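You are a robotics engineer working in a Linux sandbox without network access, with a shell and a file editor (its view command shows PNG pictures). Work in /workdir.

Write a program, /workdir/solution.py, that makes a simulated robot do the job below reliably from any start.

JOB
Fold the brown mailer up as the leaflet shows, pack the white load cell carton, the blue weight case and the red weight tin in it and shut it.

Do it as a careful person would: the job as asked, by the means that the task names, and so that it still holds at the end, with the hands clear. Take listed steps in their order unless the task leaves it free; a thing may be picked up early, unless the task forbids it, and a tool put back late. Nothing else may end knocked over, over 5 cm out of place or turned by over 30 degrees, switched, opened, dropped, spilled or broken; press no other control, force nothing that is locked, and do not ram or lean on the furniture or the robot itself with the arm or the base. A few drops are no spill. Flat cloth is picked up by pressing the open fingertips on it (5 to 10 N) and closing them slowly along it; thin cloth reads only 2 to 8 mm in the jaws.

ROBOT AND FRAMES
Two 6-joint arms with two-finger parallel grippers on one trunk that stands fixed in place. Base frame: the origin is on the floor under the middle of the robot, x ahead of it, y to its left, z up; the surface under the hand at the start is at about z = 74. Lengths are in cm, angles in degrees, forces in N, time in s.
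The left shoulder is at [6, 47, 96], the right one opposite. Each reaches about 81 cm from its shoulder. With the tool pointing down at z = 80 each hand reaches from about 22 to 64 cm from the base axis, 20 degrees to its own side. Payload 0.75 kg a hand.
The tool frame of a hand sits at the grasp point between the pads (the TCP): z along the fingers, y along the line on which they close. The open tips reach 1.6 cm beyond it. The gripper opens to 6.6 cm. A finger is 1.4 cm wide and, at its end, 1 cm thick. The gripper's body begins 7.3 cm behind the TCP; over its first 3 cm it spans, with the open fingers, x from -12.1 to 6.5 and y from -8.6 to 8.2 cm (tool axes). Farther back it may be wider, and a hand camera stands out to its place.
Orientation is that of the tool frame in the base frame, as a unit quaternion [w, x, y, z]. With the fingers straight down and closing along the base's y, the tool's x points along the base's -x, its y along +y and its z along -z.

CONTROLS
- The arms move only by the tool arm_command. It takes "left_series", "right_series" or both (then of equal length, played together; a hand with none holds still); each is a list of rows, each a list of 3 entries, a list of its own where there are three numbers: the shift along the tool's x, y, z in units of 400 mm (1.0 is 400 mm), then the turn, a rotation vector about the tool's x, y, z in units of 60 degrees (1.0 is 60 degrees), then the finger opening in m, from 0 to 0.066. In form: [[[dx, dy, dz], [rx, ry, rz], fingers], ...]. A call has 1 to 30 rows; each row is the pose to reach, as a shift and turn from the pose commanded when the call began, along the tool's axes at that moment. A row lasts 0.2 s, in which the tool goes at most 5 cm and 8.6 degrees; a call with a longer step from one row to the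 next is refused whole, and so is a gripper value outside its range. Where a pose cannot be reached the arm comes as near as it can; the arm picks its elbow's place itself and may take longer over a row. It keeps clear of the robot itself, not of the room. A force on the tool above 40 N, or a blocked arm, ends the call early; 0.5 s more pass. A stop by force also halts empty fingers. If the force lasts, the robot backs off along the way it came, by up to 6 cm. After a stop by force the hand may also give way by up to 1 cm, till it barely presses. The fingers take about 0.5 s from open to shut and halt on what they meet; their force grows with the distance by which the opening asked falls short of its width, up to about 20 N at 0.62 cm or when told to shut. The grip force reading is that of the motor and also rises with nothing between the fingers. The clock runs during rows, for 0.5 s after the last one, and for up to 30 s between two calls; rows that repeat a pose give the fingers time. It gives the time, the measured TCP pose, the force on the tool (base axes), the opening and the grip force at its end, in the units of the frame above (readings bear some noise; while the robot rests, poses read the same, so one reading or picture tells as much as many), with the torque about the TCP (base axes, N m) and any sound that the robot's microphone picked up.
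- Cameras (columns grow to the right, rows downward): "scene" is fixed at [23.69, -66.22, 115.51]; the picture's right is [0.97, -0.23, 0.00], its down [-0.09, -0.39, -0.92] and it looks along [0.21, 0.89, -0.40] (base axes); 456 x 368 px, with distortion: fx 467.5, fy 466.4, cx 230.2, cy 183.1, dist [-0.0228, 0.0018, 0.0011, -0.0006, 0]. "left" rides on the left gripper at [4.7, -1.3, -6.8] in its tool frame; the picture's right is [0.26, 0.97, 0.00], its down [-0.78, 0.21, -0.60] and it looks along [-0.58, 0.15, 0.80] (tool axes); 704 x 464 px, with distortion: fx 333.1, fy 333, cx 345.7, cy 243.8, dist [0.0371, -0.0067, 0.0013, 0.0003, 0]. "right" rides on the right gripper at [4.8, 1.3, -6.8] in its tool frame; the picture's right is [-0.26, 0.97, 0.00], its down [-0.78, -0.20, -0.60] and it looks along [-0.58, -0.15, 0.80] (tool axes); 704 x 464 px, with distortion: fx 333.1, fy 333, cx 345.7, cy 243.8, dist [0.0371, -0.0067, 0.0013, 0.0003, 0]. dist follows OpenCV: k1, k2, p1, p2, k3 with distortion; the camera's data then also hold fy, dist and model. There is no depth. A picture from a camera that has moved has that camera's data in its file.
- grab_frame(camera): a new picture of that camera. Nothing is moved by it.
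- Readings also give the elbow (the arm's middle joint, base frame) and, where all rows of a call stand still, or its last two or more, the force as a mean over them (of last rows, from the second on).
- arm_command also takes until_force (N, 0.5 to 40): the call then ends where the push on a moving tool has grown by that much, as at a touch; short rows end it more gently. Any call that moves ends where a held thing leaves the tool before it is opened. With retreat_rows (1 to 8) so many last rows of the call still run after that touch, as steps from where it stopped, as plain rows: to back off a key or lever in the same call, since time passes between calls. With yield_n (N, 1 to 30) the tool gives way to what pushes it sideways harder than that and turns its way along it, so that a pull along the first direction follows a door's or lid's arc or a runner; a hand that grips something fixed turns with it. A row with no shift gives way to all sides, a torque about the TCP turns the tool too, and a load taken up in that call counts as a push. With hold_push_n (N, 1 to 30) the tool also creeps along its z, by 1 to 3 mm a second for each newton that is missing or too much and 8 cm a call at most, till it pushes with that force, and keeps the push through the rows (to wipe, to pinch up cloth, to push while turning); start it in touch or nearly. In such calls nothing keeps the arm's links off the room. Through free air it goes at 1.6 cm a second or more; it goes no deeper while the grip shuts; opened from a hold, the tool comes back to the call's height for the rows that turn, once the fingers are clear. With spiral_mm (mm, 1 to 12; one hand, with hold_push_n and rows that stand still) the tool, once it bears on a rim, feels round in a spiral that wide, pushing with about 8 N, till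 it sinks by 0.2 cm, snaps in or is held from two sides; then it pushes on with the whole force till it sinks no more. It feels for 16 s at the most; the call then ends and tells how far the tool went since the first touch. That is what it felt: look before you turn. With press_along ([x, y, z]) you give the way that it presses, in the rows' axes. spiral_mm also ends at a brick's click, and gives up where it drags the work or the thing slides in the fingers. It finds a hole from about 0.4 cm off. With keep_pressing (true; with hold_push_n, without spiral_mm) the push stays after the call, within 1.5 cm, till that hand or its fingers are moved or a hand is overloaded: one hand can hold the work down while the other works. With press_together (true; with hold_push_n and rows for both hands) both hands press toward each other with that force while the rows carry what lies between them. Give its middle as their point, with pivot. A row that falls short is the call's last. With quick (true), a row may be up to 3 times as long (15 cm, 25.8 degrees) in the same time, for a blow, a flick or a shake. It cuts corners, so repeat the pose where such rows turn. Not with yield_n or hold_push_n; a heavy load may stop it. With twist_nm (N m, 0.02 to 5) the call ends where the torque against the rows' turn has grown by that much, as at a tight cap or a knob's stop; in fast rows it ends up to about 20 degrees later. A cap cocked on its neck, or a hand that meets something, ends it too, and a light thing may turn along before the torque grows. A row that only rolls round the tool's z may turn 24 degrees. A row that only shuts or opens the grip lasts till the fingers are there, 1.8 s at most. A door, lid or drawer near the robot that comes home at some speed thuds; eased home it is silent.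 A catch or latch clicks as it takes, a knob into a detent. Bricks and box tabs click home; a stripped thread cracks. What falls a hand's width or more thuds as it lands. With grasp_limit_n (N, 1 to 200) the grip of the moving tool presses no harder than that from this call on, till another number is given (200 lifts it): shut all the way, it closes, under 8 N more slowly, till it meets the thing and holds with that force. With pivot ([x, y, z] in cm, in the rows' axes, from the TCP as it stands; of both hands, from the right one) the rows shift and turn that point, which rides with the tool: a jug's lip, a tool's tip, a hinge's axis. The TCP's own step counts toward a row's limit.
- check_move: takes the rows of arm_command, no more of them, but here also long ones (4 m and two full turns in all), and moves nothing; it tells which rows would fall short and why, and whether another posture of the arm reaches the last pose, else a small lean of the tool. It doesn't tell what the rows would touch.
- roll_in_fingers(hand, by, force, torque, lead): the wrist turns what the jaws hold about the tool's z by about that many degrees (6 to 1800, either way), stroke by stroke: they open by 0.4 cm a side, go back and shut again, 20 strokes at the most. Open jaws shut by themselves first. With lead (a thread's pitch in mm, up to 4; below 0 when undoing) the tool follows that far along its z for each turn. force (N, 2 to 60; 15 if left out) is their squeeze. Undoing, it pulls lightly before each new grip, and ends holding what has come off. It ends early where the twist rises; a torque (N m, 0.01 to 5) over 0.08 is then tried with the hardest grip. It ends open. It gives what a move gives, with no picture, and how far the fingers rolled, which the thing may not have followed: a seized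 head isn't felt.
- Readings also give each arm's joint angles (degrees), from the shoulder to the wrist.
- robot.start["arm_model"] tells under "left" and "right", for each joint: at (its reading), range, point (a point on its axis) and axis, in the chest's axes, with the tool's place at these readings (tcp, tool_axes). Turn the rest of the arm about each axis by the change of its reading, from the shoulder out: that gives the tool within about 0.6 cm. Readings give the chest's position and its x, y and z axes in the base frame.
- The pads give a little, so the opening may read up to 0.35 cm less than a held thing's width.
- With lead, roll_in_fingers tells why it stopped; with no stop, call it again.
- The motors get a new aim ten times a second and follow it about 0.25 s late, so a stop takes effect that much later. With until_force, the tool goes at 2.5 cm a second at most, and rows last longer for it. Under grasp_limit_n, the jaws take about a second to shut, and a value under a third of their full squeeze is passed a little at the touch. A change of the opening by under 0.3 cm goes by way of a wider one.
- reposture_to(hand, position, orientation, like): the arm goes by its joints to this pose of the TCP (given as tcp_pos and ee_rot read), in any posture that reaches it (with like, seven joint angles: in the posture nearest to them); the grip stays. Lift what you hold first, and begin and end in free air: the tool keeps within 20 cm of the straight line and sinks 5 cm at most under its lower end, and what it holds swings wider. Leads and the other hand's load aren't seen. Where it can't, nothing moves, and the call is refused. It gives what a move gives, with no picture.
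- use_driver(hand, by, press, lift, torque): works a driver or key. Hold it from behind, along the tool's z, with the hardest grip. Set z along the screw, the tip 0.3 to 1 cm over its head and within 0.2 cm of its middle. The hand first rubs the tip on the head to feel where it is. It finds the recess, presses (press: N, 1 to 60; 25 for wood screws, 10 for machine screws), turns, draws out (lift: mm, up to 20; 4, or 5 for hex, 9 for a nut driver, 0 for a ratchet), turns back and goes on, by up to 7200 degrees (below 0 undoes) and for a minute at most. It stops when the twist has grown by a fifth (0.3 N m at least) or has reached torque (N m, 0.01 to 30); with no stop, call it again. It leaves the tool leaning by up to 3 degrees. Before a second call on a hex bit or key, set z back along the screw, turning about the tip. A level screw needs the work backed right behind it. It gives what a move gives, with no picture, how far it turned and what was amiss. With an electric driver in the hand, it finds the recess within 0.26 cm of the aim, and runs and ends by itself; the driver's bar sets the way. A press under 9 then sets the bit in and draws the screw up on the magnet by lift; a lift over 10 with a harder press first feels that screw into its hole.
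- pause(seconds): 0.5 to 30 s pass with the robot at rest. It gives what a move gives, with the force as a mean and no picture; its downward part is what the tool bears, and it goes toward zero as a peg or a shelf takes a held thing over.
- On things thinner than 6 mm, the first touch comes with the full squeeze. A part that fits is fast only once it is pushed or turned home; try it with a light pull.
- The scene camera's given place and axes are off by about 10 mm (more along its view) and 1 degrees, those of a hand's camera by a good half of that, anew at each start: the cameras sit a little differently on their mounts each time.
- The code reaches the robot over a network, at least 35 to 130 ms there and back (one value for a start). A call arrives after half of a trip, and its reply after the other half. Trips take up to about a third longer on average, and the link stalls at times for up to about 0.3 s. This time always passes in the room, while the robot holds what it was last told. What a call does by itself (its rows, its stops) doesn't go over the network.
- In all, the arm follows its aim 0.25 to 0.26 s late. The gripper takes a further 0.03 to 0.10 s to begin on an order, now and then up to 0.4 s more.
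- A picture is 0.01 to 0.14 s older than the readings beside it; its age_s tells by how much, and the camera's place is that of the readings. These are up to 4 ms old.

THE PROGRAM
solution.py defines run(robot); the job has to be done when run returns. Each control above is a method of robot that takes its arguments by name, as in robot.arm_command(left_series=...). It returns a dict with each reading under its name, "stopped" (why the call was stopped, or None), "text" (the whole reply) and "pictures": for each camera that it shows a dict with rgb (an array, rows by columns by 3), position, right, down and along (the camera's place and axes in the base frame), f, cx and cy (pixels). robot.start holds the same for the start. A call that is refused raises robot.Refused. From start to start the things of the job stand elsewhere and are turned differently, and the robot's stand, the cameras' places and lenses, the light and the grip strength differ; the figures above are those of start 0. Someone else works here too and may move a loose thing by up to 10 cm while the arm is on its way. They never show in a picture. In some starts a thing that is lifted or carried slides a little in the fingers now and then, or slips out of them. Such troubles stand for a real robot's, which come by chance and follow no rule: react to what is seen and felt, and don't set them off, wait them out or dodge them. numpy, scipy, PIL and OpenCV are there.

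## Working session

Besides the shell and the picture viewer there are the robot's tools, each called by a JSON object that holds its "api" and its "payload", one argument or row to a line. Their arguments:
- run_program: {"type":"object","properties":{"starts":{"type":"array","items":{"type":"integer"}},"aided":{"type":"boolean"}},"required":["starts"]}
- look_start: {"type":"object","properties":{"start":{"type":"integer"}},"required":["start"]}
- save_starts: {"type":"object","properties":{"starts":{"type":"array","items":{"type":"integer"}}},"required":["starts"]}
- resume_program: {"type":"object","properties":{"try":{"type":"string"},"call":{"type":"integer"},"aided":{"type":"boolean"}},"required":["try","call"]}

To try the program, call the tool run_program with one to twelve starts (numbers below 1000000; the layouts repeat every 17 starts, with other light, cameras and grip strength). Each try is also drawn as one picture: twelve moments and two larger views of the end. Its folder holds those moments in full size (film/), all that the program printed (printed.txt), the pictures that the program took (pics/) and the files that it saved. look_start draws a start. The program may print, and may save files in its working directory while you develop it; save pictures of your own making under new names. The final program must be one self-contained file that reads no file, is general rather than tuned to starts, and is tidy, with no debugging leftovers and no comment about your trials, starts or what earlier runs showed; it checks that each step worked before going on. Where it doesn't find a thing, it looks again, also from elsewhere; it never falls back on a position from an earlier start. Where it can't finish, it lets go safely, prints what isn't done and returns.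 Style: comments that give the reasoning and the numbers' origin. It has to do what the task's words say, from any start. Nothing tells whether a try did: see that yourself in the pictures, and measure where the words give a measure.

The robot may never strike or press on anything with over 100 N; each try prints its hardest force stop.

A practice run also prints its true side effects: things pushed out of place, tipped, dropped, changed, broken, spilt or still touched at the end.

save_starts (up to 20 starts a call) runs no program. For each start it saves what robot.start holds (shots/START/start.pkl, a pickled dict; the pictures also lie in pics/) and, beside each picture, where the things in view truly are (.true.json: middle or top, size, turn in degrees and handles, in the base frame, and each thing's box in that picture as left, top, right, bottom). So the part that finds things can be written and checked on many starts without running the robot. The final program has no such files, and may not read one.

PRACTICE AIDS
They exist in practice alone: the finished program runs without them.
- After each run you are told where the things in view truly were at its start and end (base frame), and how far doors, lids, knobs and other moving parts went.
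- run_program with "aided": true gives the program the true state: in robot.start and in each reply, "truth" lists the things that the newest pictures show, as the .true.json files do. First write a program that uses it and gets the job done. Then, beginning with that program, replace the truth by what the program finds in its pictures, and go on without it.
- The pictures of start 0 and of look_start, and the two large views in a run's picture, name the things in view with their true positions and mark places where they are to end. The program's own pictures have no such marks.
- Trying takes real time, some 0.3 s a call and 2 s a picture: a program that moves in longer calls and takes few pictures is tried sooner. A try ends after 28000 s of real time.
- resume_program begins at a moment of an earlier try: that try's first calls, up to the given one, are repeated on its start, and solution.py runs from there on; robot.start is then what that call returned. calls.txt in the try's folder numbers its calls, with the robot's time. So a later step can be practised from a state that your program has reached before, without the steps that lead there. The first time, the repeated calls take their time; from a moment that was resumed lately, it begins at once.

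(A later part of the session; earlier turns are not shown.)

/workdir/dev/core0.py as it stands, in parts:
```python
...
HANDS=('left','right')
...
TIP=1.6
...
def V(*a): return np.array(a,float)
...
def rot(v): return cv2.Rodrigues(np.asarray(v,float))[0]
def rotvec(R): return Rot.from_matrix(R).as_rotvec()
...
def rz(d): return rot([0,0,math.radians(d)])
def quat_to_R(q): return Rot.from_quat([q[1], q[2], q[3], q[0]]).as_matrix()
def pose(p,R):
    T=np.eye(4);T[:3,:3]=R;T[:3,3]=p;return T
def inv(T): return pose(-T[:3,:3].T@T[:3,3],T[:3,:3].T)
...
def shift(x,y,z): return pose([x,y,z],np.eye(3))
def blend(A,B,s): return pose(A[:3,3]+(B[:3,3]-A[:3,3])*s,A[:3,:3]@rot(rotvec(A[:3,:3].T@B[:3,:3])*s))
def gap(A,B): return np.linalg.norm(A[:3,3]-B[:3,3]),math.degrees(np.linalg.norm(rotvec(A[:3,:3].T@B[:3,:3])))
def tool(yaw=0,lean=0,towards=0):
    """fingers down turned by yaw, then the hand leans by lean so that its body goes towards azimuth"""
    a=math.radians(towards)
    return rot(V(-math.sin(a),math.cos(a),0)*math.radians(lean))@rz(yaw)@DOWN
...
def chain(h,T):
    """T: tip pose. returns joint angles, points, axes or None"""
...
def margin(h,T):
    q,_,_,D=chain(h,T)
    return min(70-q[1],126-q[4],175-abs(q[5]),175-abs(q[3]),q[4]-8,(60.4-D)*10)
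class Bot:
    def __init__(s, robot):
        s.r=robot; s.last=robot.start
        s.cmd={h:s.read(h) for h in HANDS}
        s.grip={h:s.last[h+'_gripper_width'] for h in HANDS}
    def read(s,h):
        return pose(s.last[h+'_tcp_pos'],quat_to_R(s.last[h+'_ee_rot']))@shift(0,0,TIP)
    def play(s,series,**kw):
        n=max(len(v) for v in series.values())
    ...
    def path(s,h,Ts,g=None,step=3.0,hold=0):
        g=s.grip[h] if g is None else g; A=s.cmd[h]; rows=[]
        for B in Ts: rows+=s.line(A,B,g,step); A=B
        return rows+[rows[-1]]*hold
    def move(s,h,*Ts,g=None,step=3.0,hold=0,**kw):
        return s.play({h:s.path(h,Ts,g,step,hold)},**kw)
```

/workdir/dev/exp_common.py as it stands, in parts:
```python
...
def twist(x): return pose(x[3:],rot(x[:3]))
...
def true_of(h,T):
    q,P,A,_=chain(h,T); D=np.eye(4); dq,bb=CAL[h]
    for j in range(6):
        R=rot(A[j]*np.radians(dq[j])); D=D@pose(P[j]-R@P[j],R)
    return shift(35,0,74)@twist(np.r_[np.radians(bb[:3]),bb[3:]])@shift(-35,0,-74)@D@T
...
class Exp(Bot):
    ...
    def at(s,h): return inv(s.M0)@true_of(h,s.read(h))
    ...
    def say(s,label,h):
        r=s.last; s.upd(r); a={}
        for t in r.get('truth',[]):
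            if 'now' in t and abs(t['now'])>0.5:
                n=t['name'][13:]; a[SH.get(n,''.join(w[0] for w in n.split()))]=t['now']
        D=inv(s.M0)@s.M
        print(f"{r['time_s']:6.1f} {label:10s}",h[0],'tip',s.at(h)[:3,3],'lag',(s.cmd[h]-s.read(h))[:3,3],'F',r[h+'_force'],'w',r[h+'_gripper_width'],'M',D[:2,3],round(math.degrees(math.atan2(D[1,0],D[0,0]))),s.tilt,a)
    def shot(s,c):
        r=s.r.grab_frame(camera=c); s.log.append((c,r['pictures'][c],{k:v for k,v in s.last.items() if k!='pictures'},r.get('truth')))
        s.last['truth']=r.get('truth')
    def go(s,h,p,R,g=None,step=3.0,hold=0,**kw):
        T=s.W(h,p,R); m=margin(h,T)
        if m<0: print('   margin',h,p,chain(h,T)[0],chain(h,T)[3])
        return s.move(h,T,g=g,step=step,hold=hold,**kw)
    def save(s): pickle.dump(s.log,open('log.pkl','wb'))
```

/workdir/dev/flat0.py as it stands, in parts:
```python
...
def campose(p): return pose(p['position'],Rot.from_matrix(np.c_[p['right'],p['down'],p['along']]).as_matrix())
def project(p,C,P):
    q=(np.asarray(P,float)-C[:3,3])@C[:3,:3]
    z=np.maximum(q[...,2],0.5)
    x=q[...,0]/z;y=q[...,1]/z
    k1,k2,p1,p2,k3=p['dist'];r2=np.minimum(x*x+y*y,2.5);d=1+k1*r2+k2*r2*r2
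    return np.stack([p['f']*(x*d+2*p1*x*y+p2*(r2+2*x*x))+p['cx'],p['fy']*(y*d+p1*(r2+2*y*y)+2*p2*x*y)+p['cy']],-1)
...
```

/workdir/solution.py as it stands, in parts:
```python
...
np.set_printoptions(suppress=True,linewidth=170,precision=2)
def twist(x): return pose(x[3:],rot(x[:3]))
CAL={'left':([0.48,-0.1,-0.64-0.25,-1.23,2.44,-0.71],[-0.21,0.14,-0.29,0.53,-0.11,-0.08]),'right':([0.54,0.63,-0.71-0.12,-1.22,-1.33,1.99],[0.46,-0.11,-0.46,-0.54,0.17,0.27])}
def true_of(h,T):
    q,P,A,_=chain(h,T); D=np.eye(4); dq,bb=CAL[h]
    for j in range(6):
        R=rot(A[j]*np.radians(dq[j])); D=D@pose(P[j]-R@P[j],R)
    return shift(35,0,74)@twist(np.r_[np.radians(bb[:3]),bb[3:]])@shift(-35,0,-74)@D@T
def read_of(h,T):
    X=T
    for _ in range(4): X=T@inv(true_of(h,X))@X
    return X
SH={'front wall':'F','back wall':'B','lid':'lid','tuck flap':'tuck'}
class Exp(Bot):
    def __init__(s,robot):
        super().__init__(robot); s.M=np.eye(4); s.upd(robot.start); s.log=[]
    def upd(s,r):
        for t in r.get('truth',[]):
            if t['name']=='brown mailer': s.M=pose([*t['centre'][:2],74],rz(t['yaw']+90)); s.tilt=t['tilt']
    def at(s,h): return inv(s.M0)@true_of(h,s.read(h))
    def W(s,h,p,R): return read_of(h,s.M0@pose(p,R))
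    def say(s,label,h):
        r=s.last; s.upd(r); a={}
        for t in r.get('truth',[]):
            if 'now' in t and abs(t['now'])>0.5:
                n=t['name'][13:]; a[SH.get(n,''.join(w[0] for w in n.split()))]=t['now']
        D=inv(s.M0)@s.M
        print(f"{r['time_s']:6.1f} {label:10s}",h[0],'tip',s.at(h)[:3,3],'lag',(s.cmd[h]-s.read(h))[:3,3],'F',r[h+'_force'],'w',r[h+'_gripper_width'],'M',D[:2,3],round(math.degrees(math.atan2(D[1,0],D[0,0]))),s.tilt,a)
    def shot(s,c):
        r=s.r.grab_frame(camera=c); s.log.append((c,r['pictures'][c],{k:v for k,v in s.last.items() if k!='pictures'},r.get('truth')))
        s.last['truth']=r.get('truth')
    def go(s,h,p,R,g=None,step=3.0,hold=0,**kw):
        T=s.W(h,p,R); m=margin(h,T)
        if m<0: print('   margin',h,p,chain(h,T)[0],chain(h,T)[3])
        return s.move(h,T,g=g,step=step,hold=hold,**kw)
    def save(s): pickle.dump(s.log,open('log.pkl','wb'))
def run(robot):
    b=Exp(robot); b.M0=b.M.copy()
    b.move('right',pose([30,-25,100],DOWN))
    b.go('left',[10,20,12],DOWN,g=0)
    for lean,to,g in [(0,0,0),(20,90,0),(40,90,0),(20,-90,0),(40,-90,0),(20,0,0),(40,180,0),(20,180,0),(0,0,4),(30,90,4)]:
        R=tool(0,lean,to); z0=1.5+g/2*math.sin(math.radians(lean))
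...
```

```bash
cd /workdir; grep tip runs/006_start4/printed.txt | cut -c1-120; python3 - <<'EOF'
import pickle,cv2,numpy as np
L=pickle.load(open('runs/006_start4/log.pkl','rb'))
ims=[(255*(p['rgb']/255)**.6).astype(np.uint8)[130:330,200:500,::-1] for c,p,r,t in L]
cv2.imwrite('pics/m.png',cv2.resize(np.hstack(ims),None,fx=1.6,fy=1.6,interpolation=cv2.INTER_CUBIC))
EOF
```

```text
   9.0 0 0 0      l tip [11.97 17.8   0.19] lag [0. 0. 0.] F [-3.2, 0.8, 2.3] w 0.0 M [0. 0.] 0 0 {}
  15.7 20 90 0    l tip [12.29 17.74  0.48] lag [0. 0. 0.] F [-2.8, 1.5, 3.9] w 0.0 M [0. 0.] 0 0 {}
  21.5 40 90 0    l tip [11.81 17.89  0.75] lag [0. 0. 0.] F [-3.6, 3.5, 5.5] w 0.0 M [0. 0.] 0 0 {}
  28.6 20 -90 0   l tip [12.3  18.23  0.51] lag [0. 0. 0.] F [-1.6, 0.0, 0.6] w 0.0 M [0. 0.] 0 0 {}
  34.6 40 -90 0   l tip [11.97 18.09  0.73] lag [0. 0. 0.] F [-0.3, -0.4, 2.4] w 0.0 M [0. 0.] 0 0 {}
  41.7 20 0 0     l tip [12.23 17.74  0.4 ] lag [0. 0. 0.] F [7.2, -2.1, 2.8] w 0.0 M [0. 0.] 0 0 {}
  48.8 40 180 0   l tip [11.83 18.22  0.66] lag [0. 0. 0.] F [-1.4, 1.2, 3.6] w 0.0 M [0. 0.] 0 0 {}
  54.9 20 180 0   l tip [11.93 17.88  0.46] lag [0. 0. 0.] F [1.3, 0.7, 0.7] w 0.0 M [0. 0.] 0 0 {}
  61.4 0 0 4      l tip [11.97 18.08  0.22] lag [0. 0. 0.] F [-2.1, 1.1, 3.3] w 4.0 M [0. 0.] 0 0 {}
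  67.8 30 90 4    l tip [12.04 17.71  1.66] lag [0. 0. 0.] F [-0.3, -1.6, 0.9] w 3.96 M [0. 0.] 0 0 {}
```

View /workdir/pics/m.png

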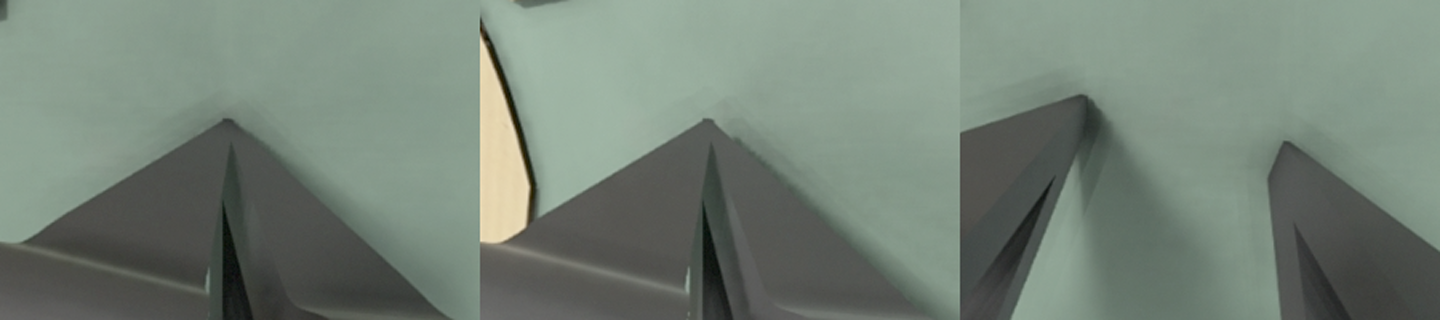

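```bash
cd /workdir
cat > dev/t4.py <<'EOF'
import sys,pickle; sys.path.insert(0,'dev')
from flat0 import *
exec(open('dev/exp_common.py').read())
cam={'left':[-0.11,0.03,-0.17,0.29,-0.5,-1.4],'right':[-0.03,0.14,0.46,-0.39,0.02,-0.54]}
L=pickle.load(open('runs/003_start4/log.pkl','rb'))
def CC(c,p,r):
    T=pose(r[c+'_tcp_pos'],quat_to_R(r[c+'_ee_rot']))@shift(0,0,TIP); x=np.array(cam[c])
    return true_of(c,T)@inv(T)@campose(p)@twist(np.r_[np.radians(x[:3]),x[3:]])
ims=[]
for i in (0,3,5,6):
    c,p,r,t=L[i]; C=CC(c,p,r); im=(255*(p['rgb']/255)**.6).astype(np.uint8)
    for (x,z,col) in [(22,74,(255,0,0)),(17,83,(0,255,0)),(17,77,(0,255,255))]:
        P=np.array([[x,y,z] for y in np.arange(-70,40,2.)]); P=P[(P-C[:3,3])@C[:3,2]>8]
        for u in project(p,C,P):
            if np.abs(u).max()<2000: cv2.circle(im,tuple(map(int,u)),1,col,-1)
    ims.append(im[::-1,::-1,::-1])
cv2.imwrite('pics/m.png',np.vstack([np.hstack(ims[:2]),np.hstack(ims[2:])]))
EOF
python3 dev/t4.py
```

```text
(no output)
```

View /workdir/pics/m.png

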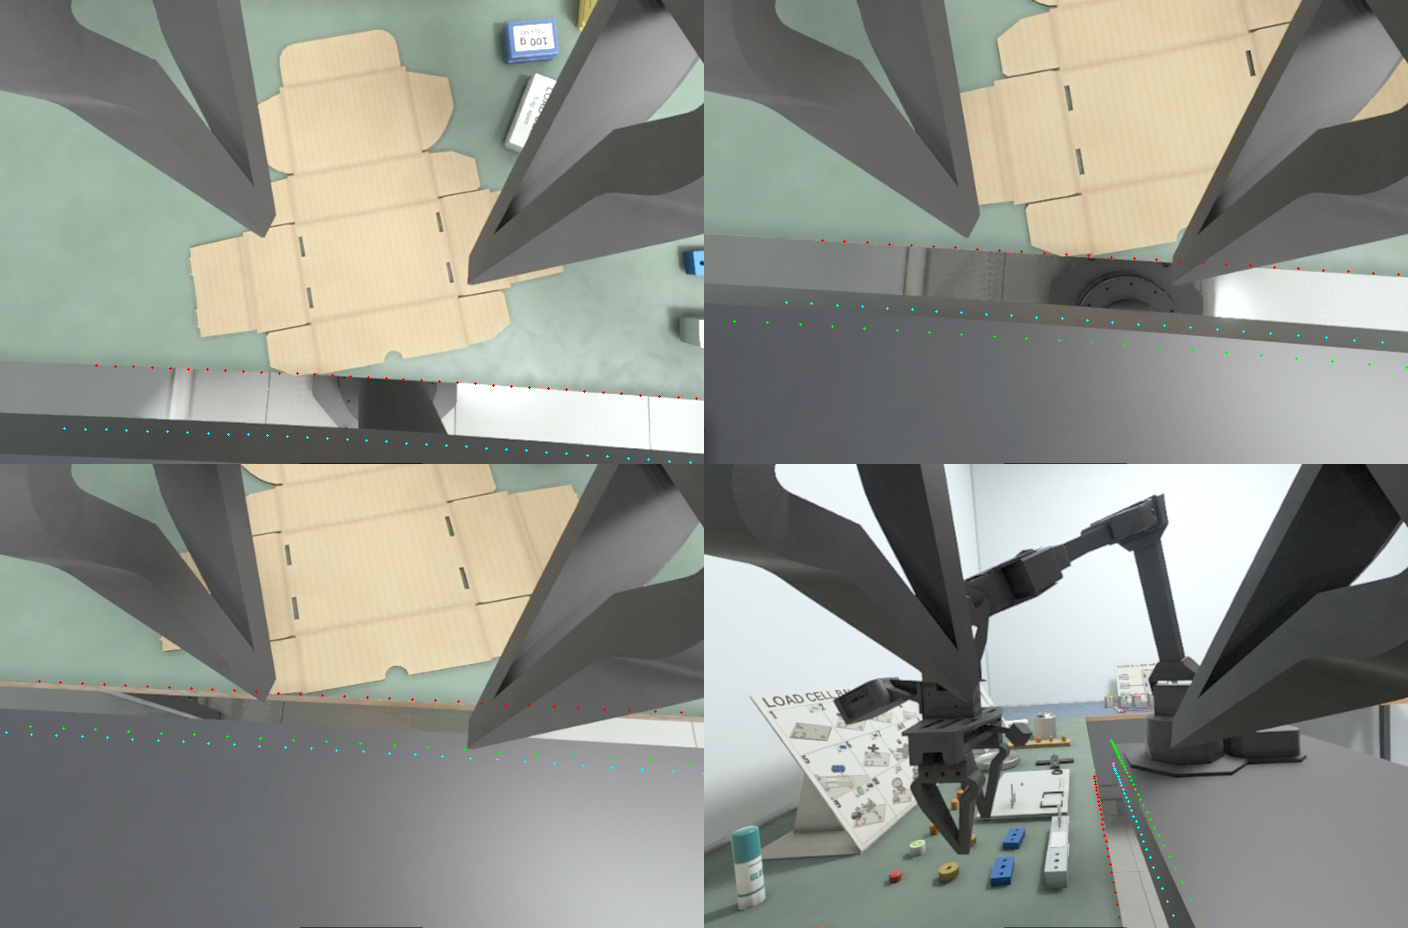

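```bash
cd /workdir; sed -i 's/extra=\[l for l in extra if not l.startswith(.stops so far.)\]/extra=[l for l in extra if not l.startswith("stops so far") and "as much as was asked" not in l]/' dev/core0.py; cat dev/core0.py dev/exp_common.py > solution.py; cat >> solution.py <<'EOF'
def run(robot):
    b=Exp(robot); b.M0=b.M.copy()
    b.go('left',[0,22,12],tool(0),g=0)
    Rr=tool(-13,25,-110)
    b.go('right',[0,-4,6],Rr,g=0)
    b.go('right',[0,-4,1.5],Rr,hold=1)
    b.go('right',[0,-4,-0.5],Rr,step=0.2,until_force=4); b.say('touch','right')
    b.move('right',b.cmd['right'],hold=8,hold_push_n=10,keep_pressing=True,press_along=list(b.cmd['right'][:3,:3].T@V(0,0,-1))); b.say('press','right'); print(b.last['text'][-500:])
    Rl=tool(0)
    b.go('left',[0,22.8,4],Rl); b.shot('scene')
    b.go('left',[0,22.8,1.2],Rl,hold=1)
    b.go('left',[0,22.8,-0.5],Rl,step=0.15,until_force=3); b.say('touch','left')
    z=b.at('left')[2,3]+0.03
    for y in (22.2,21.8,21.5,21.2):
        b.go('left',[0,y,z],Rl,hold=1,step=0.3); b.say('in %.1f'%y,'left')
    b.shot('left')
    for dz in (0.5,1,1.5,2.5,3.5,5):
        b.go('left',[0,21.2-12+math.sqrt(144-dz*dz),z+dz],Rl,hold=1,step=0.3); b.say('up %.1f'%dz,'left')
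    b.shot('left');b.shot('scene'); b.say('','right')
    b.save()
EOF
```

```text
(no output)
```

{"api": "run_program", "payload": {
  "starts": [4],
  "aided": true
}}

```text
start 4: the program ran to its end; ended at 30 s after 22 calls; force stops 0; side effects: order box is still touched; picture: runs/007_start4/film.png
truly, at the start (base frame, cm): brown mailer middle [34.8, 8.3, 74.1], turned -77.0 degrees; white load cell carton middle [52.6, -9.3, 74.8], turned 161.0 degrees; brown mailer inside top [35.2, 8.4, 74.3], turned -77.0 degrees; blue weight case middle [61.7, -8.8, 74.8], turned 97.0 degrees; red weight tin middle [54.4, -17.0, 74.8], turned -71.0 degrees; brown mailer left back ear middle [40.5, 20.9, 74.1], turned to 0.0 degrees (shut 90.0, open 0.0); brown mailer left outer wall middle [32.1, 19.8, 74.1], turned to -0.0 degrees (shut 90.0, open 0.0); brown mailer left wall top middle [31.4, 22.9, 74.1], turned to 0.0 degrees (shut 90.0, open 0.0); brown mailer back wall middle [43.1, 10.3, 74.1], turned to -0.0 degrees (shut 90.0, open 0.0); brown mailer left inner wall middle [30.6, 26.0, 74.1], turned to 0.0 degrees (shut 90.0, open 0.0); brown mailer left lid wing middle [49.1, 21.8, 74.1], turned to 0.0 degrees (shut 90.0, open 0.0); blue spacer middle [36.5, -29.0, 74.6], turned -86.0 degrees; brown mailer left front ear middle [24.1, 17.1, 74.1], turned to -0.0 degrees (shut 90.0, open 0.0); thumb nut middle [44.0, -29.0, 74.7], turned 0.0 degrees; brown mailer lid middle [51.3, 12.2, 74.1], turned to -0.0 degrees (shut 90.0, open 0.0); brown mailer right inner wall middle [38.9, -9.4, 74.1], turned to 0.0 degrees (shut 90.0, open 0.0)
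truly, at the end (base frame, cm): brown mailer middle [35.1, 8.8, 74.1], turned -77.0 degrees; white load cell carton middle [52.6, -9.3, 74.8], turned 161.0 degrees; brown mailer inside top [35.5, 8.9, 74.3], turned -77.0 degrees; blue weight case middle [61.7, -8.8, 74.8], turned 97.0 degrees; red weight tin middle [54.4, -17.0, 74.8], turned -71.0 degrees; brown mailer left inner wall middle [31.0, 26.5, 74.3], turned to 0.1 degrees (shut 90.0, open 0.0); brown mailer right outer wall middle [37.7, -2.6, 74.1], turned to 0.0 degrees (shut 90.0, open 0.0); brown mailer left wall top middle [31.7, 23.4, 74.2], turned to 0.3 degrees (shut 90.0, open 0.0); brown mailer front wall middle [26.8, 6.9, 74.2], turned to 0.1 degrees (shut 90.0, open 0.0); brown mailer right front ear middle [29.4, -3.8, 74.2], turned to 0.0 degrees (shut 90.0, open 0.0); brown mailer right wall top middle [38.5, -5.8, 74.2], turned to -0.0 degrees (shut 90.0, open 0.0); brown mailer back wall middle [43.4, 10.8, 74.1], turned to 0.0 degrees (shut 90.0, open 0.0); brown mailer left outer wall middle [32.4, 20.3, 74.2], turned to 0.7 degrees (shut 90.0, open 0.0); brown mailer right back ear middle [45.8, 0.0, 74.2], turned to 0.0 degrees (shut 90.0, open 0.0); brown mailer right inner wall middle [39.2, -8.9, 74.2], turned to -0.0 degrees (shut 90.0, open 0.0); brown mailer left front ear middle [24.4, 17.6, 74.2], turned to -0.0 degrees (shut 90.0, open 0.0)
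truly, parts that move: brown mailer left back ear turns from 90 (shut) to 0 (open) degrees: 0 at the start, 0 to 0 on the way, 0 at the end; brown mailer left outer wall turns from 90 (shut) to 0 (open) degrees: -0 at the start, -0 to 0.9 on the way, 0.7 at the end; brown mailer left wall top turns from 90 (shut) to 0 (open) degrees: 0 at the start, 0 to 0.3 on the way, 0.3 at the end; brown mailer back wall turns from 90 (shut) to 0 (open) degrees: -0 at the start, -0 to -0 on the way, 0 at the end; brown mailer left inner wall turns from 90 (shut) to 0 (open) degrees: 0 at the start, 0 to 0.1 on the way, 0.1 at the end; brown mailer left lid wing turns from 90 (shut) to 0 (open) degrees: 0 at the start, 0 to 0 on the way, 0 at the end; brown mailer left front ear turns from 90 (shut) to 0 (open) degrees: -0 at the start, -0 to -0 on the way, -0 at the end; brown mailer lid turns from 90 (shut) to 0 (open) degrees: -0 at the start, -0 to -0 on the way, -0 at the end
   7.9 touch      r tip [-0.09 -4.17  1.1 ] lag [0. 0. 0.] F [-2.0, -3.2, -0.6] w 0.0 M [0. 0.] 0 0 {}
  10.3 press      r tip [ 0.27 -3.81  0.62] lag [-0.28 -0.44  0.49] F [-4.0, -7.4, 10.6] w 0.0 M [0.28 0.34] 0 0 {}
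rot: [0.016, -0.01, 0.978, 0.21]
right_force: [-4.0, -7.4, 10.6]
right_mean force: [-4.07, -6.11, 7.84]
right_still pressing with: 10
right_ft_torque: [-0.23, 0.17, 0.11]
right_gripper_width: 0.0
right_gripper_force: 23.7
right_joint angles: [54.8, 49.4, 0.0, 75.0, 21.2, 36.5, 38.6]
right_elbow: [21.38, -25.12, 111.03]
right joints allow a turn about the tool's z of: [130.0, -210.0]
chest position: [-0.02, -0.03, 96.0]
chest axes: [[1.0, 0.0, 0.0002], [0.0, 1.0, 0.0001], [-0.0002, -0.0001, 1.0]]
  15.6 touch      l tip [ 0.15 22.43  0.07] lag [0. 0. 0.] F [0.5, -1.6, 0.2] w 0.01 M [0.4  0.42] 0 0 {}
  16.6 in 22.2    l tip [-0.27 22.68  0.14] lag [ 0.37 -0.42 -0.03] F [-2.6, 2.2, -1.5] w 0.01 M [0.4  0.42] 0 0 {}
  17.9 in 21.8    l tip [-0.12 22.15  0.23] lag [ 0.19 -0.32 -0.12] F [-3.6, 3.3, 2.7] w 0.01 M [0.4  0.42] 0 0 {}
  19.1 in 21.5    l tip [-0.12 21.84  0.23] lag [ 0.19 -0.31 -0.13] F [-2.6, 2.9, 1.6] w 0.01 M [0.4  0.42] 0 0 {}
  20.3 in 21.2    l tip [-0.16 21.76  0.22] lag [ 0.27 -0.52 -0.11] F [-3.6, 4.9, 3.2] w 0.01 M [0.4  0.42] 0 0 {}
  21.6 up 0.5     l tip [-0.42 21.86  0.28] lag [ 0.56 -0.58  0.33] F [-0.8, 0.8, -4.2] w 0.01 M [0.4  0.42] 0 0 {}
  22.9 up 1.0     l tip [-0.46 21.78  0.58] lag [ 0.58 -0.52  0.54] F [-0.6, 1.6, -5.5] w 0.01 M [0.4  0.42] 0 0 {'low': 0.9}
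  24.1 up 1.5     l tip [-0.48 21.75  1.06] lag [ 0.61 -0.54  0.55] F [-0.3, 0.2, -5.2] w 0.01 M [0.4  0.42] 0 0 {'low': 0.7}
  25.7 up 2.5     l tip [-0.38 21.57  2.03] lag [ 0.51 -0.55  0.58] F [1.3, 0.3, -5.2] w 0.01 M [0.4  0.42] 0 0 {'low': 0.7}
  27.4 up 3.5     l tip [-0.3  21.34  3.1 ] lag [ 0.44 -0.6   0.51] F [-0.3, 0.2, -5.1] w 0.01 M [0.4  0.42] 0 0 {'low': 0.7}
  29.4 up 5.0     l tip [-0.3  20.73  4.55] lag [ 0.43 -0.55  0.56] F [-0.5, 0.8, -3.3] w 0.01 M [0.4  0.42] 0 0 {'low': 0.7}
  29.4            r tip [ 0.41 -3.67  0.62] lag [-0.38 -0.6   0.49] F [-3.1, -3.8, 11.4] w 0.0 M [0.4  0.42] 0 0 {'low': 0.7}
```

```bash
cd /workdir; cat > dev/t5.py <<'EOF'
import sys,pickle; sys.path.insert(0,'dev')
from flat0 import *
np.set_printoptions(suppress=True,linewidth=170,precision=2)
L=pickle.load(open('runs/004_start4/log.pkl','rb'))
def grav(h,T):
    q,P,A,_=chain(h,T); z=T[:3,2]
    ms=[(0.8,(P[1]+P[2])/2,2),(0.75,(P[2]+P[3])/2,3),(0.85,P[4]+z*9.5-T[:3,0]*1.5,6)]
    tau=np.zeros(6)
    for m,c,upto in ms:
        for j in range(upto): tau[j]+=np.cross((c-P[j])/100,V(0,0,-9.81*m))@A[j]
    return tau
for h in HANDS:
    prev=None;rows=[]
    for c,p,r,cmd in L:
        if c!=h: continue
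        T=pose(r[c+'_tcp_pos'],quat_to_R(r[c+'_ee_rot']))@shift(0,0,TIP)
        q,P,A,_=chain(h,cmd); J=np.r_[np.cross(A,cmd[:3,3]-P).T,A.T]
        e=np.degrees(np.linalg.solve(J,np.r_[T[:3,3]-cmd[:3,3],rotvec(T[:3,:3]@cmd[:3,:3].T)]))
        if prev is not None and gap(prev,cmd)[0]>1:
            B=blend(prev,cmd,0.9); d=np.degrees(np.linalg.solve(J,np.r_[cmd[:3,3]-B[:3,3],rotvec(cmd[:3,:3]@B[:3,:3].T)]))
            rows.append((e,d,grav(h,cmd)))
        prev=cmd
    e,d,g=map(np.array,zip(*rows))
    for j in range(6):
        m=np.abs(d[:,j])>0.4
        X=np.c_[np.ones(m.sum()),np.sign(d[m,j]),g[m,j]]
        x=np.linalg.lstsq(X,e[m,j],rcond=None)[0]
        print(h,j,m.sum(),'bias,play,grav',x,'rms',(X@x-e[m,j]).std().round(2),'| +',e[m&(d[:,j]>0),j].mean().round(2),e[m&(d[:,j]>0),j].std().round(2),'-',e[m&(d[:,j]<0),j].mean().round(2),e[m&(d[:,j]<0),j].std().round(2),'g',g[:,j].mean().round(2),g[:,j].std().round(2))
EOF
python3 dev/t5.py
```

```text
left 0 21 bias,play,grav [ 0.   -0.08  0.  ] rms 0.1 | + -0.08 0.1 - 0.08 0.1 g 0.0 0.0
left 1 22 bias,play,grav [-1.08 -0.84  0.21] rms 0.14 | + -0.24 0.21 - 1.24 0.19 g 7.74 0.86
left 2 26 bias,play,grav [-0.04 -0.31 -0.04] rms 0.25 | + -0.48 0.14 - 0.13 0.32 g 3.37 0.16
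left 3 21 bias,play,grav [ 0.2  -0.18 -0.35] rms 0.23 | + 0.04 0.25 - 0.33 0.2 g -0.0 0.2
left 4 24 bias,play,grav [ 0.14 -0.29 -0.85] rms 0.22 | + -0.09 0.31 - 0.34 0.15 g 0.02 0.15
left 5 25 bias,play,grav [-0.06 -0.22  2.68] rms 0.22 | + -0.28 0.22 - 0.15 0.25 g -0.0 0.03
right 0 20 bias,play,grav [-0.04 -0.04  0.  ] rms 0.12 | + -0.08 0.12 - -0.01 0.12 g 0.0 0.0
right 1 21 bias,play,grav [-3.07 -0.95  0.47] rms 0.33 | + 0.05 0.43 - 1.58 0.34 g 8.37 0.63
right 2 25 bias,play,grav [ 2.7  -0.31 -0.85] rms 0.39 | + -0.65 0.36 - -0.05 0.43 g 3.59 0.14
right 3 23 bias,play,grav [-0.55 -0.2  -0.51] rms 0.25 | + -0.66 0.28 - -0.34 0.26 g -0.07 0.17
right 4 22 bias,play,grav [ 0.15 -0.06  1.36] rms 0.28 | + 0.24 0.37 - 0.56 0.23 g 0.16 0.14
right 5 25 bias,play,grav [ 0.16 -0.13  3.27] rms 0.24 | + 0.05 0.3 - 0.39 0.2 g 0.02 0.03
```

```bash
cd /workdir; cat > dev/t6.py <<'EOF'
import sys,pickle; sys.path.insert(0,'dev')
from flat0 import *
np.set_printoptions(suppress=True,linewidth=170,precision=2)
L=pickle.load(open('runs/004_start4/log.pkl','rb'))
for h in HANDS:
    rows=[]
    for c,p,r,cmd in L:
        if c!=h: continue
        T=pose(r[c+'_tcp_pos'],quat_to_R(r[c+'_ee_rot']))@shift(0,0,TIP)
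        q,P,A,_=chain(h,cmd); J=np.r_[np.cross(A,cmd[:3,3]-P).T,A.T]
        e=np.linalg.solve(J,np.r_[T[:3,3]-cmd[:3,3],rotvec(T[:3,:3]@cmd[:3,:3].T)])
        J=np.r_[np.cross(A,np.array(r[c+'_tcp_pos'])-P).T/100,A.T]
        rows.append((e,J.T@np.r_[r[c+'_force'],r[c+'_ft_torque']]))
    e,t=map(np.array,zip(*rows))
    for j in range(6):
        x=np.polyfit(e[:,j],t[:,j],1); print(h,j,'K %.0f  b %.2f corr %.2f  tau sd %.2f'%(*x,np.corrcoef(e[:,j],t[:,j])[0,1],t[:,j].std()), 'e trend',np.degrees(e[:6,j].mean()).round(2),np.degrees(e[-6:,j].mean()).round(2))
EOF
python3 dev/t6.py
```

```text
left 0 K 20  b -0.01 corr 0.06  tau sd 0.63 e trend 0.02 -0.05
left 1 K 5  b 0.12 corr 0.08  tau sd 0.73 e trend 0.1 0.31
left 2 K 179  b 0.67 corr 0.64  tau sd 2.11 e trend -0.62 0.2
left 3 K 19  b -0.11 corr 0.59  tau sd 0.16 e trend 0.38 0.17
left 4 K -72  b 0.26 corr -0.29  tau sd 1.58 e trend 0.6 -0.26
left 5 K -1  b 0.00 corr -0.11  tau sd 0.04 e trend -0.27 -0.17
right 0 K 33  b 0.07 corr 0.17  tau sd 0.44 e trend -0.06 -0.04
right 1 K -5  b 0.61 corr -0.10  tau sd 0.63 e trend 0.6 0.65
right 2 K 127  b 1.07 corr 0.49  tau sd 2.08 e trend -0.35 -0.45
right 3 K 3  b 0.01 corr 0.13  tau sd 0.11 e trend -0.47 -0.43
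right 4 K -79  b 0.86 corr -0.28  tau sd 1.63 e trend 0.36 0.44
right 5 K -1  b 0.00 corr -0.06  tau sd 0.04 e trend 0.14 0.2
```

```bash
cd /workdir; python3 - <<'EOF'
s=open('dev/core0.py').read()
s=s[:s.index('class Bot:')]
s+='''
def twist(x): return pose(x[3:],rot(x[:3]))
def bend(h,T,dq):
    q,P,A,_=chain(h,T); D=np.eye(4)
    for j in range(6):
        R=rot(A[j]*math.radians(dq[j])); D=D@pose(P[j]-R@P[j],R)
    return D@T
def jac(h,T):
    q,P,A,_=chain(h,T); return np.r_[np.cross(A,T[:3,3]-P).T,A.T]
def joint_diff(h,A,B):
    J=jac(h,A); W=np.diag([1,1,1,20,20,20.]); J=W@J
    e=W@np.r_[B[:3,3]-A[:3,3],rotvec(B[:3,:3]@A[:3,:3].T)]
    return np.degrees(np.linalg.solve(J.T@J+np.eye(6)*0.3,J.T@e))
STIFF=V(43,265,227,10,37,10)
class Arm:
    def __init__(s,h):
        s.h=h; s.off=np.zeros(6); s.base=np.eye(4); s.way=np.zeros(6)
        s.play=V(0.08,0.8,0.3,0.18,0.2,0.18); s.bias=V(0,0.6,-0.2,0,0.2,0)
    def true(s,T): return s.base@bend(s.h,T,s.off)
    def motor(s,T): return bend(s.h,inv(s.base)@T,-s.off)
    def lag(s): return s.bias-s.play*s.way
class Bot:
    def __init__(s, robot):
        s.r=robot; s.last=robot.start; s.arm={h:Arm(h) for h in HANDS}
        s.cmd={h:s.read(h) for h in HANDS}
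        s.grip={h:min(6.6,s.last[h+'_gripper_width']) for h in HANDS}
        s.aim={h:s.read(h) for h in HANDS}
    def read(s,h):
        return pose(s.last[h+'_tcp_pos'],quat_to_R(s.last[h+'_ee_rot']))@shift(0,0,TIP)
    def tip(s,h): return s.arm[h].true(s.read(h))
    def play(s,series,learn=True,**kw):
        n=max(len(v) for v in series.values())
        for i in range(0,n,30):
            args={};cmds={}
            for h,v in series.items():
                a=s.arm[h]; B=inv(s.cmd[h]@shift(0,0,-TIP)); rows=[]; cmds[h]=[s.cmd[h]]
                for k in range(i,min(n,i+30)):
                    T,g,F=v[min(k,len(v)-1)]
                    a.way=np.clip(a.way+joint_diff(h,s.aim[h],T)/0.1,-1,1); s.aim[h]=T
                    X=a.motor(T); dq=-a.lag()
                    if F is not None: dq=dq+np.degrees(jac(h,X)[:3].T@F/100/STIFF)
                    X=bend(h,X,dq)
                    d,t=gap(cmds[h][-1]@shift(0,0,-TIP),X@shift(0,0,-TIP)); X=blend(cmds[h][-1],X,min(1,4.8/max(d,1e-6),8.4/max(t,1e-6)))
                    cmds[h].append(X); D=B@X@shift(0,0,-TIP); s.grip[h]=g
                    rows.append([(D[:3,3]/40).tolist(),(np.degrees(rotvec(D[:3,:3]))/60).tolist(),float(np.clip(g/100,0,0.066))])
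                args[h+'_series']=rows
            s.last=s.r.arm_command(**args,**kw)
            for h in series: s.cmd[h]=cmds[h][-1]
            extra=[l for l in s.last['text'].split('\\n') if not l.startswith(('left_','right_','chest','time','left joints','right joints','stops so far')) and "as much as was asked" not in l]
            if extra: print('   !!',[e[:170] for e in extra])
            if s.last['stopped'] or any('out of reach' in l for l in extra):
                for h in series: s.cmd[h]=s.read(h); s.aim[h]=s.tip(h)
                return False
        if learn:
            for h in series:
                a=s.arm[h]; e=joint_diff(h,s.cmd[h],s.read(h))
                a.bias+=0.6*(e-a.lag())
        return True
    def path(s,h,Ts,g=None,step=3.0,hold=0,F=None):
        g=s.grip[h] if g is None else g; A=s.aim[h]; rows=[]
        for B in Ts:
            d,a=gap(A,B); n=max(1,int(math.ceil(max(d/step,a/min(6.5,step*5)))))
            rows+=[(blend(A,B,k/n),g,F) for k in range(1,n+1)]; A=B
        return rows+[rows[-1]]*hold
    def move(s,h,*Ts,g=None,step=3.0,hold=0,F=None,**kw):
        return s.play({h:s.path(h,Ts,g,step,hold,F)},**kw)
'''
open('dev/core1.py','w').write(s)
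EOF
cat > dev/exp1.py <<'EOF'
import pickle
np.set_printoptions(suppress=True,linewidth=170,precision=2)
CAL={'left':([0.48,-0.1,-0.64-0.25,-1.23,2.44,-0.71],[-0.21,0.14,-0.29,0.53,-0.11,-0.08-0.2]),'right':([0.54,0.63,-0.71-0.12,-1.22,-1.33,1.99],[0.46,-0.11,-0.46,-0.54,0.17,0.27])}
SH={'front wall':'F','back wall':'B','lid':'lid','tuck flap':'tuck'}
class Exp(Bot):
    def __init__(s,robot):
        super().__init__(robot); s.M=np.eye(4); s.tilt=0; s.upd(robot.start); s.log=[]; s.M0=s.M.copy()
        for h in HANDS:
            dq,bb=CAL[h]; s.arm[h].off=V(*dq); s.arm[h].base=shift(35,0,74)@twist(np.r_[np.radians(bb[:3]),bb[3:]])@shift(-35,0,-74); s.aim[h]=s.tip(h)
    def upd(s,r):
        for t in r.get('truth',[]):
            if t['name']=='brown mailer': s.M=pose([*t['centre'][:2],74],rz(t['yaw']+90)); s.tilt=t['tilt']
    def at(s,h): return inv(s.M0)@s.tip(h)
    def angles(s):
        a={}
        for t in s.last.get('truth',[]):
            if 'now' in t and abs(t['now'])>0.5:
                n=t['name'][13:]; a[SH.get(n,''.join(w[0] for w in n.split()))]=round(t['now'])
        return a
    def say(s,label,h):
        r=s.last; s.upd(r); D=inv(s.M0)@s.M
        print(f"{r['time_s']:5.0f} {label:8s}",h[0],s.at(h)[:3,3],'err',s.M0[:3,:3].T@(s.tip(h)-s.aim[h])[:3,3],'F',np.round(r[h+'_force']).astype(int),'M',D[:2,3].round(1),round(math.degrees(math.atan2(D[1,0],D[0,0]))),s.tilt,' '.join(f'{k}={v}' for k,v in s.angles().items()))
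    def shot(s,c):
        r=s.r.grab_frame(camera=c); s.log.append((c,r['pictures'][c],{k:v for k,v in s.last.items() if k!='pictures'},r.get('truth')))
        s.last['truth']=r.get('truth')
    def W(s,h,p,R):
        T=s.M0@pose(p,R); X=s.arm[h].motor(T)
        if margin(h,X)<0: print('   margin',h,p,chain(h,X)[0],chain(h,X)[3])
        return T
    def go(s,h,p,R,**kw): return s.move(h,s.W(h,p,R),**kw)
    def settle(s,h,tol=0.12):
        for _ in range(3):
            if gap(s.tip(h),s.aim[h])[0]<tol: break
            s.move(h,s.aim[h],hold=1)
    def save(s): pickle.dump(s.log,open('log.pkl','wb'))
EOF
cat dev/core1.py dev/exp1.py > solution.py; cat >> solution.py <<'EOF'
def run(robot):
    b=Exp(robot)
    b.go('left',[0,22,12],tool(0),g=0); b.say('','left')
    Rr=tool(-13,25,-110)
    b.go('right',[0,-4,6],Rr,g=0); b.say('','right')
    b.go('right',[0,-4,1.5],Rr,hold=1); b.say('','right'); b.settle('right'); b.say('settled','right')
    b.go('right',[0,-4,0.65],Rr,step=0.3,learn=False); b.say('touch','right')
    for f in (4,8,12):
        b.go('right',[0,-4,0.65],Rr,hold=1,F=V(0,0,-f),learn=False); b.say('press','right')
    Rl=tool(0)
    b.go('left',[0,22.8,4],Rl); b.shot('scene'); b.say('','left')
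    b.go('left',[0,22.8,0.7],Rl,hold=1); b.say('','left'); b.settle('left'); b.say('settled','left')
    z=0.03
    b.go('left',[0,22.8,z],Rl,step=0.2,learn=False); b.say('down','left')
    for y in (22.2,21.6,21.2,20.8):
        b.go('left',[0,y,z],Rl,hold=1,step=0.3,learn=False); b.say('in %.1f'%y,'left')
    for dz in (0.5,1,1.5,2.5,3.5,5):
        b.go('left',[0,20.8-12+math.sqrt(144-dz*dz),z+dz],Rl,hold=1,step=0.3,learn=False); b.say('up %.1f'%dz,'left')
    b.shot('left');b.shot('scene'); b.say('','right')
    b.save()
EOF
```

```text
(no output)
```

{"api": "run_program", "payload": {
  "starts": [4],
  "aided": true
}}

```text
start 4: the program ran to its end; ended at 35 s after 29 calls; force stops 0; side effects: order box is still touched; order box left inner is still touched; picture: runs/008_start4/film.png
truly, at the start (base frame, cm): brown mailer middle [34.8, 8.3, 74.1], turned -77.0 degrees; white load cell carton middle [52.6, -9.3, 74.8], turned 161.0 degrees; brown mailer inside top [35.2, 8.4, 74.3], turned -77.0 degrees; blue weight case middle [61.7, -8.8, 74.8], turned 97.0 degrees; red weight tin middle [54.4, -17.0, 74.8], turned -71.0 degrees; brown mailer left back ear middle [40.5, 20.9, 74.1], turned to 0.0 degrees (shut 90.0, open 0.0); brown mailer left outer wall middle [32.1, 19.8, 74.1], turned to -0.0 degrees (shut 90.0, open 0.0); brown mailer left wall top middle [31.4, 22.9, 74.1], turned to 0.0 degrees (shut 90.0, open 0.0); brown mailer back wall middle [43.1, 10.3, 74.1], turned to -0.0 degrees (shut 90.0, open 0.0); brown mailer left inner wall middle [30.6, 26.0, 74.1], turned to 0.0 degrees (shut 90.0, open 0.0); brown mailer left lid wing middle [49.1, 21.8, 74.1], turned to 0.0 degrees (shut 90.0, open 0.0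); blue spacer middle [36.5, -29.0, 74.6], turned -86.0 degrees; brown mailer left front ear middle [24.1, 17.1, 74.1], turned to -0.0 degrees (shut 90.0, open 0.0); thumb nut middle [44.0, -29.0, 74.7], turned 0.0 degrees; brown mailer lid middle [51.3, 12.2, 74.1], turned to -0.0 degrees (shut 90.0, open 0.0); brown mailer right inner wall middle [38.9, -9.4, 74.1], turned to 0.0 degrees (shut 90.0, open 0.0)
truly, at the end (base frame, cm): brown mailer middle [34.7, 8.1, 74.1], turned -77.0 degrees; white load cell carton middle [52.6, -9.3, 74.8], turned 161.0 degrees; brown mailer inside top [35.1, 8.2, 74.3], turned -77.0 degrees; blue weight case middle [61.7, -8.8, 74.8], turned 97.0 degrees; red weight tin middle [54.4, -17.0, 74.8], turned -71.0 degrees; brown mailer left inner wall middle [30.8, 25.0, 77.6], turned to 9.6 degrees (shut 90.0, open 0.0); brown mailer right outer wall middle [37.4, -3.3, 74.2], turned to 0.0 degrees (shut 90.0, open 0.0); brown mailer left wall top middle [31.4, 22.5, 75.8], turned to 10.6 degrees (shut 90.0, open 0.0); brown mailer front wall middle [26.5, 6.2, 74.2], turned to 0.1 degrees (shut 90.0, open 0.0); brown mailer back wall middle [43.1, 10.1, 74.2], turned to 0.0 degrees (shut 90.0, open 0.0); brown mailer right front ear middle [29.1, -4.5, 74.2], turned to 0.0 degrees (shut 90.0, open 0.0); brown mailer right wall top middle [38.2, -6.5, 74.2], turned to -0.0 degrees (shut 90.0, open 0.0); brown mailer left outer wall middle [32.1, 19.5, 74.9], turned to 14.9 degrees (shut 90.0, open 0.0); brown mailer right back ear middle [45.5, -0.6, 74.2], turned to 0.0 degrees (shut 90.0, open 0.0); brown mailer right inner wall middle [38.9, -9.6, 74.2], turned to -0.0 degrees (shut 90.0, open 0.0); brown mailer left front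 ear middle [24.0, 16.9, 74.2], turned to -0.0 degrees (shut 90.0, open 0.0)
truly, parts that move: brown mailer left back ear turns from 90 (shut) to 0 (open) degrees: 0 at the start, 0 to 0 on the way, 0 at the end; brown mailer left outer wall turns from 90 (shut) to 0 (open) degrees: -0 at the start, -0 to 14.9 on the way, 14.9 at the end; brown mailer left wall top turns from 90 (shut) to 0 (open) degrees: 0 at the start, 0 to 10.6 on the way, 10.6 at the end; brown mailer back wall turns from 90 (shut) to 0 (open) degrees: -0 at the start, -0 to -0 on the way, 0 at the end; brown mailer left inner wall turns from 90 (shut) to 0 (open) degrees: 0 at the start, 0 to 9.6 on the way, 9.6 at the end; brown mailer left lid wing turns from 90 (shut) to 0 (open) degrees: 0 at the start, 0 to 0 on the way, 0 at the end; brown mailer left front ear turns from 90 (shut) to 0 (open) degrees: -0 at the start, -0 to -0 on the way, -0 at the end; brown mailer lid turns from 90 (shut) to 0 (open) degrees: -0 at the start, -0 to -0 on the way, -0 at the end
    2          l [ 0.05 21.89 12.47] err [ 0.05 -0.11  0.47] F [ 4 -4 -1] M [0. 0.] 0 0 
    5          r [ 0.07 -4.19  5.93] err [ 0.07 -0.19 -0.07] F [-4 -5  2] M [0. 0.] 0 0 
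    6          r [ 0.07 -4.14  1.47] err [ 0.07 -0.14 -0.03] F [1 1 2] M [0. 0.] 0 0 
    9 settled  r [-0.07 -4.05  1.26] err [-0.07 -0.05 -0.24] F [-4 -6  0] M [0. 0.] 0 0 
   11 touch    r [ 0.06 -3.94  0.88] err [0.06 0.06 0.23] F [-4 -6  3] M [0. 0.] 0 0 
   12 press    r [ 0.08 -4.01  0.71] err [ 0.08 -0.01  0.06] F [-3 -4  3] M [0. 0.] 0 0 
   13 press    r [ 0.06 -4.06  0.65] err [ 0.06 -0.06 -0.  ] F [0 2 9] M [-0.  -0.1] 0 0 
   14 press    r [ 0.04 -4.1   0.59] err [ 0.04 -0.1  -0.06] F [ 2  4 12] M [-0.1 -0.1] 0 0 
   15          l [-0.1  22.67  3.96] err [-0.1  -0.13 -0.04] F [ 1 -1  3] M [-0.1 -0.1] 0 0 
   16          l [-0.01 22.85  0.81] err [-0.01  0.05  0.11] F [ 1 -1  3] M [-0.1 -0.1] 0 0 
   19 settled  l [ 0.   22.9   0.57] err [ 0.    0.1  -0.13] F [-1  1  2] M [-0.1 -0.1] 0 0 
   21 down     l [-0.08 22.88  0.04] err [-0.08  0.08  0.01] F [-1  0  1] M [-0.1 -0.1] 0 0 
   22 in 22.2  l [ 0.22 22.15  0.08] err [ 0.22 -0.05  0.05] F [-4  2  1] M [-0.1 -0.1] 0 0 
   24 in 21.6  l [ 0.13 21.49  0.07] err [ 0.13 -0.11  0.04] F [-2  3  1] M [-0.1 -0.1] 0 0 
   25 in 21.2  l [ 0.15 21.21  0.12] err [0.15 0.01 0.09] F [-4  4  3] M [-0.1 -0.1] 0 0 
   26 in 20.8  l [ 0.17 21.18  0.08] err [0.17 0.38 0.05] F [-5  7  4] M [-0.1 -0.1] 0 0 
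   27 up 0.5   l [ 0.15 21.15  0.56] err [0.15 0.36 0.03] F [ 0  5 -5] M [-0.1 -0.2] 0 0 liw=1 lwt=1 low=1
   29 up 1.0   l [ 0.15 21.08  1.12] err [0.15 0.32 0.09] F [-2  4 -6] M [-0.1 -0.2] 0 0 liw=2 lwt=2 low=3
   30 up 1.5   l [ 0.14 21.01  1.54] err [0.14 0.31 0.01] F [-2  3 -6] M [-0.1 -0.2] 0 0 liw=3 lwt=3 low=4
   32 up 2.5   l [ 0.17 20.83  2.52] err [ 0.17  0.29 -0.01] F [-3  3 -6] M [-0.1 -0.2] 0 0 liw=5 lwt=6 low=6
   33 up 3.5   l [ 0.16 20.52  3.59] err [0.16 0.24 0.06] F [-1  4 -5] M [-0.1 -0.2] 0 0 liw=7 lwt=8 low=10
   35 up 5.0   l [ 0.16 19.87  5.12] err [0.16 0.16 0.09] F [ 0  2 -5] M [-0.1 -0.2] 0 0 liw=10 lwt=11 low=15
   35          r [ 0.01 -4.22  0.55] err [ 0.01 -0.22 -0.1 ] F [ 1  3 13] M [-0.1 -0.2] 0 0 liw=10 lwt=11 low=15
```

```bash
cd /workdir; cat dev/core1.py dev/exp1.py > solution.py; cat >> solution.py <<'EOF'
def run(robot):
    b=Exp(robot)
    b.go('left',[0,22,12],tool(0),g=0)
    Rr=tool(-13,35,-110)
    b.go('right',[0,-4,6],Rr,g=0)
    b.go('right',[0,-4,1.5],Rr,hold=1)
    b.go('right',[0,-4,0.7],Rr,step=0.3,hold=2,F=V(0,0,-12),learn=False); b.say('press','right')
    Rl=tool(0)
    b.go('left',[0,22.8,4],Rl); b.shot('scene')
    b.go('left',[0,22.8,0.7],Rl,hold=1)
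    b.move('left',b.W('left',[0,22.8,0.03],Rl),b.W('left',[0,20.8,0.03],Rl),step=0.3,learn=False); b.say('in','left')
    def arc(a0,a1,r0,r1,l0,l1):
        Ts=[]
        for s in np.linspace(0,1,8)[1:]:
            a=math.radians(a0+(a1-a0)*s); r=r0+(r1-r0)*s
            Ts.append(b.W('left',[0,8.8+r*math.cos(a),r*math.sin(a)],tool(0,l0+(l1-l0)*s,90)))
        b.move('left',*Ts,step=0.8,learn=False); b.say('arc %d'%a1,'left')
    def back(p,l):
        b.go('left',p,tool(0,l,90),step=1); b.say('free','left')
        for t in (1,5,20):
            b.last=robot.pause(seconds=t); b.say('wait','left')
    arc(0,20,12,11.9,0,0); arc(20,40,11.9,11.4,0,20)
    back([0,24,7.5],20); b.shot('scene')
    b.go('left',[0,24,1],tool(0,40,90))
    b.go('left',[0,20,1],tool(0,40,90),step=0.5,learn=False); b.say('under','left')
    b.go('left',[0,17,1],tool(0,40,90),step=0.5,learn=False); b.say('under','left')
    b.go('left',[0,15,1.5],tool(0,40,90),step=0.5,learn=False); b.say('under','left')
    b.go('left',[0,13,2.5],tool(0,40,90),step=0.5,learn=False); b.say('under','left')
    b.go('left',[0,11,3.5],tool(0,40,90),step=0.5,learn=False); b.say('under','left')
    b.go('left',[0,9.5,4],tool(0,40,90),step=0.5,learn=False); b.say('under','left'); b.shot('scene')
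    back([0,21,4],40); b.shot('scene')
    b.go('left',[0,9.5,4],tool(0,40,90),step=1,learn=False); b.say('under','left')
    b.go('left',[0,7.5,4],tool(0,40,90),step=0.5,learn=False); b.say('under','left'); b.shot('scene')
    back([0,21,4],40); b.shot('scene')
    b.save()
EOF
```

```text
(no output)
```

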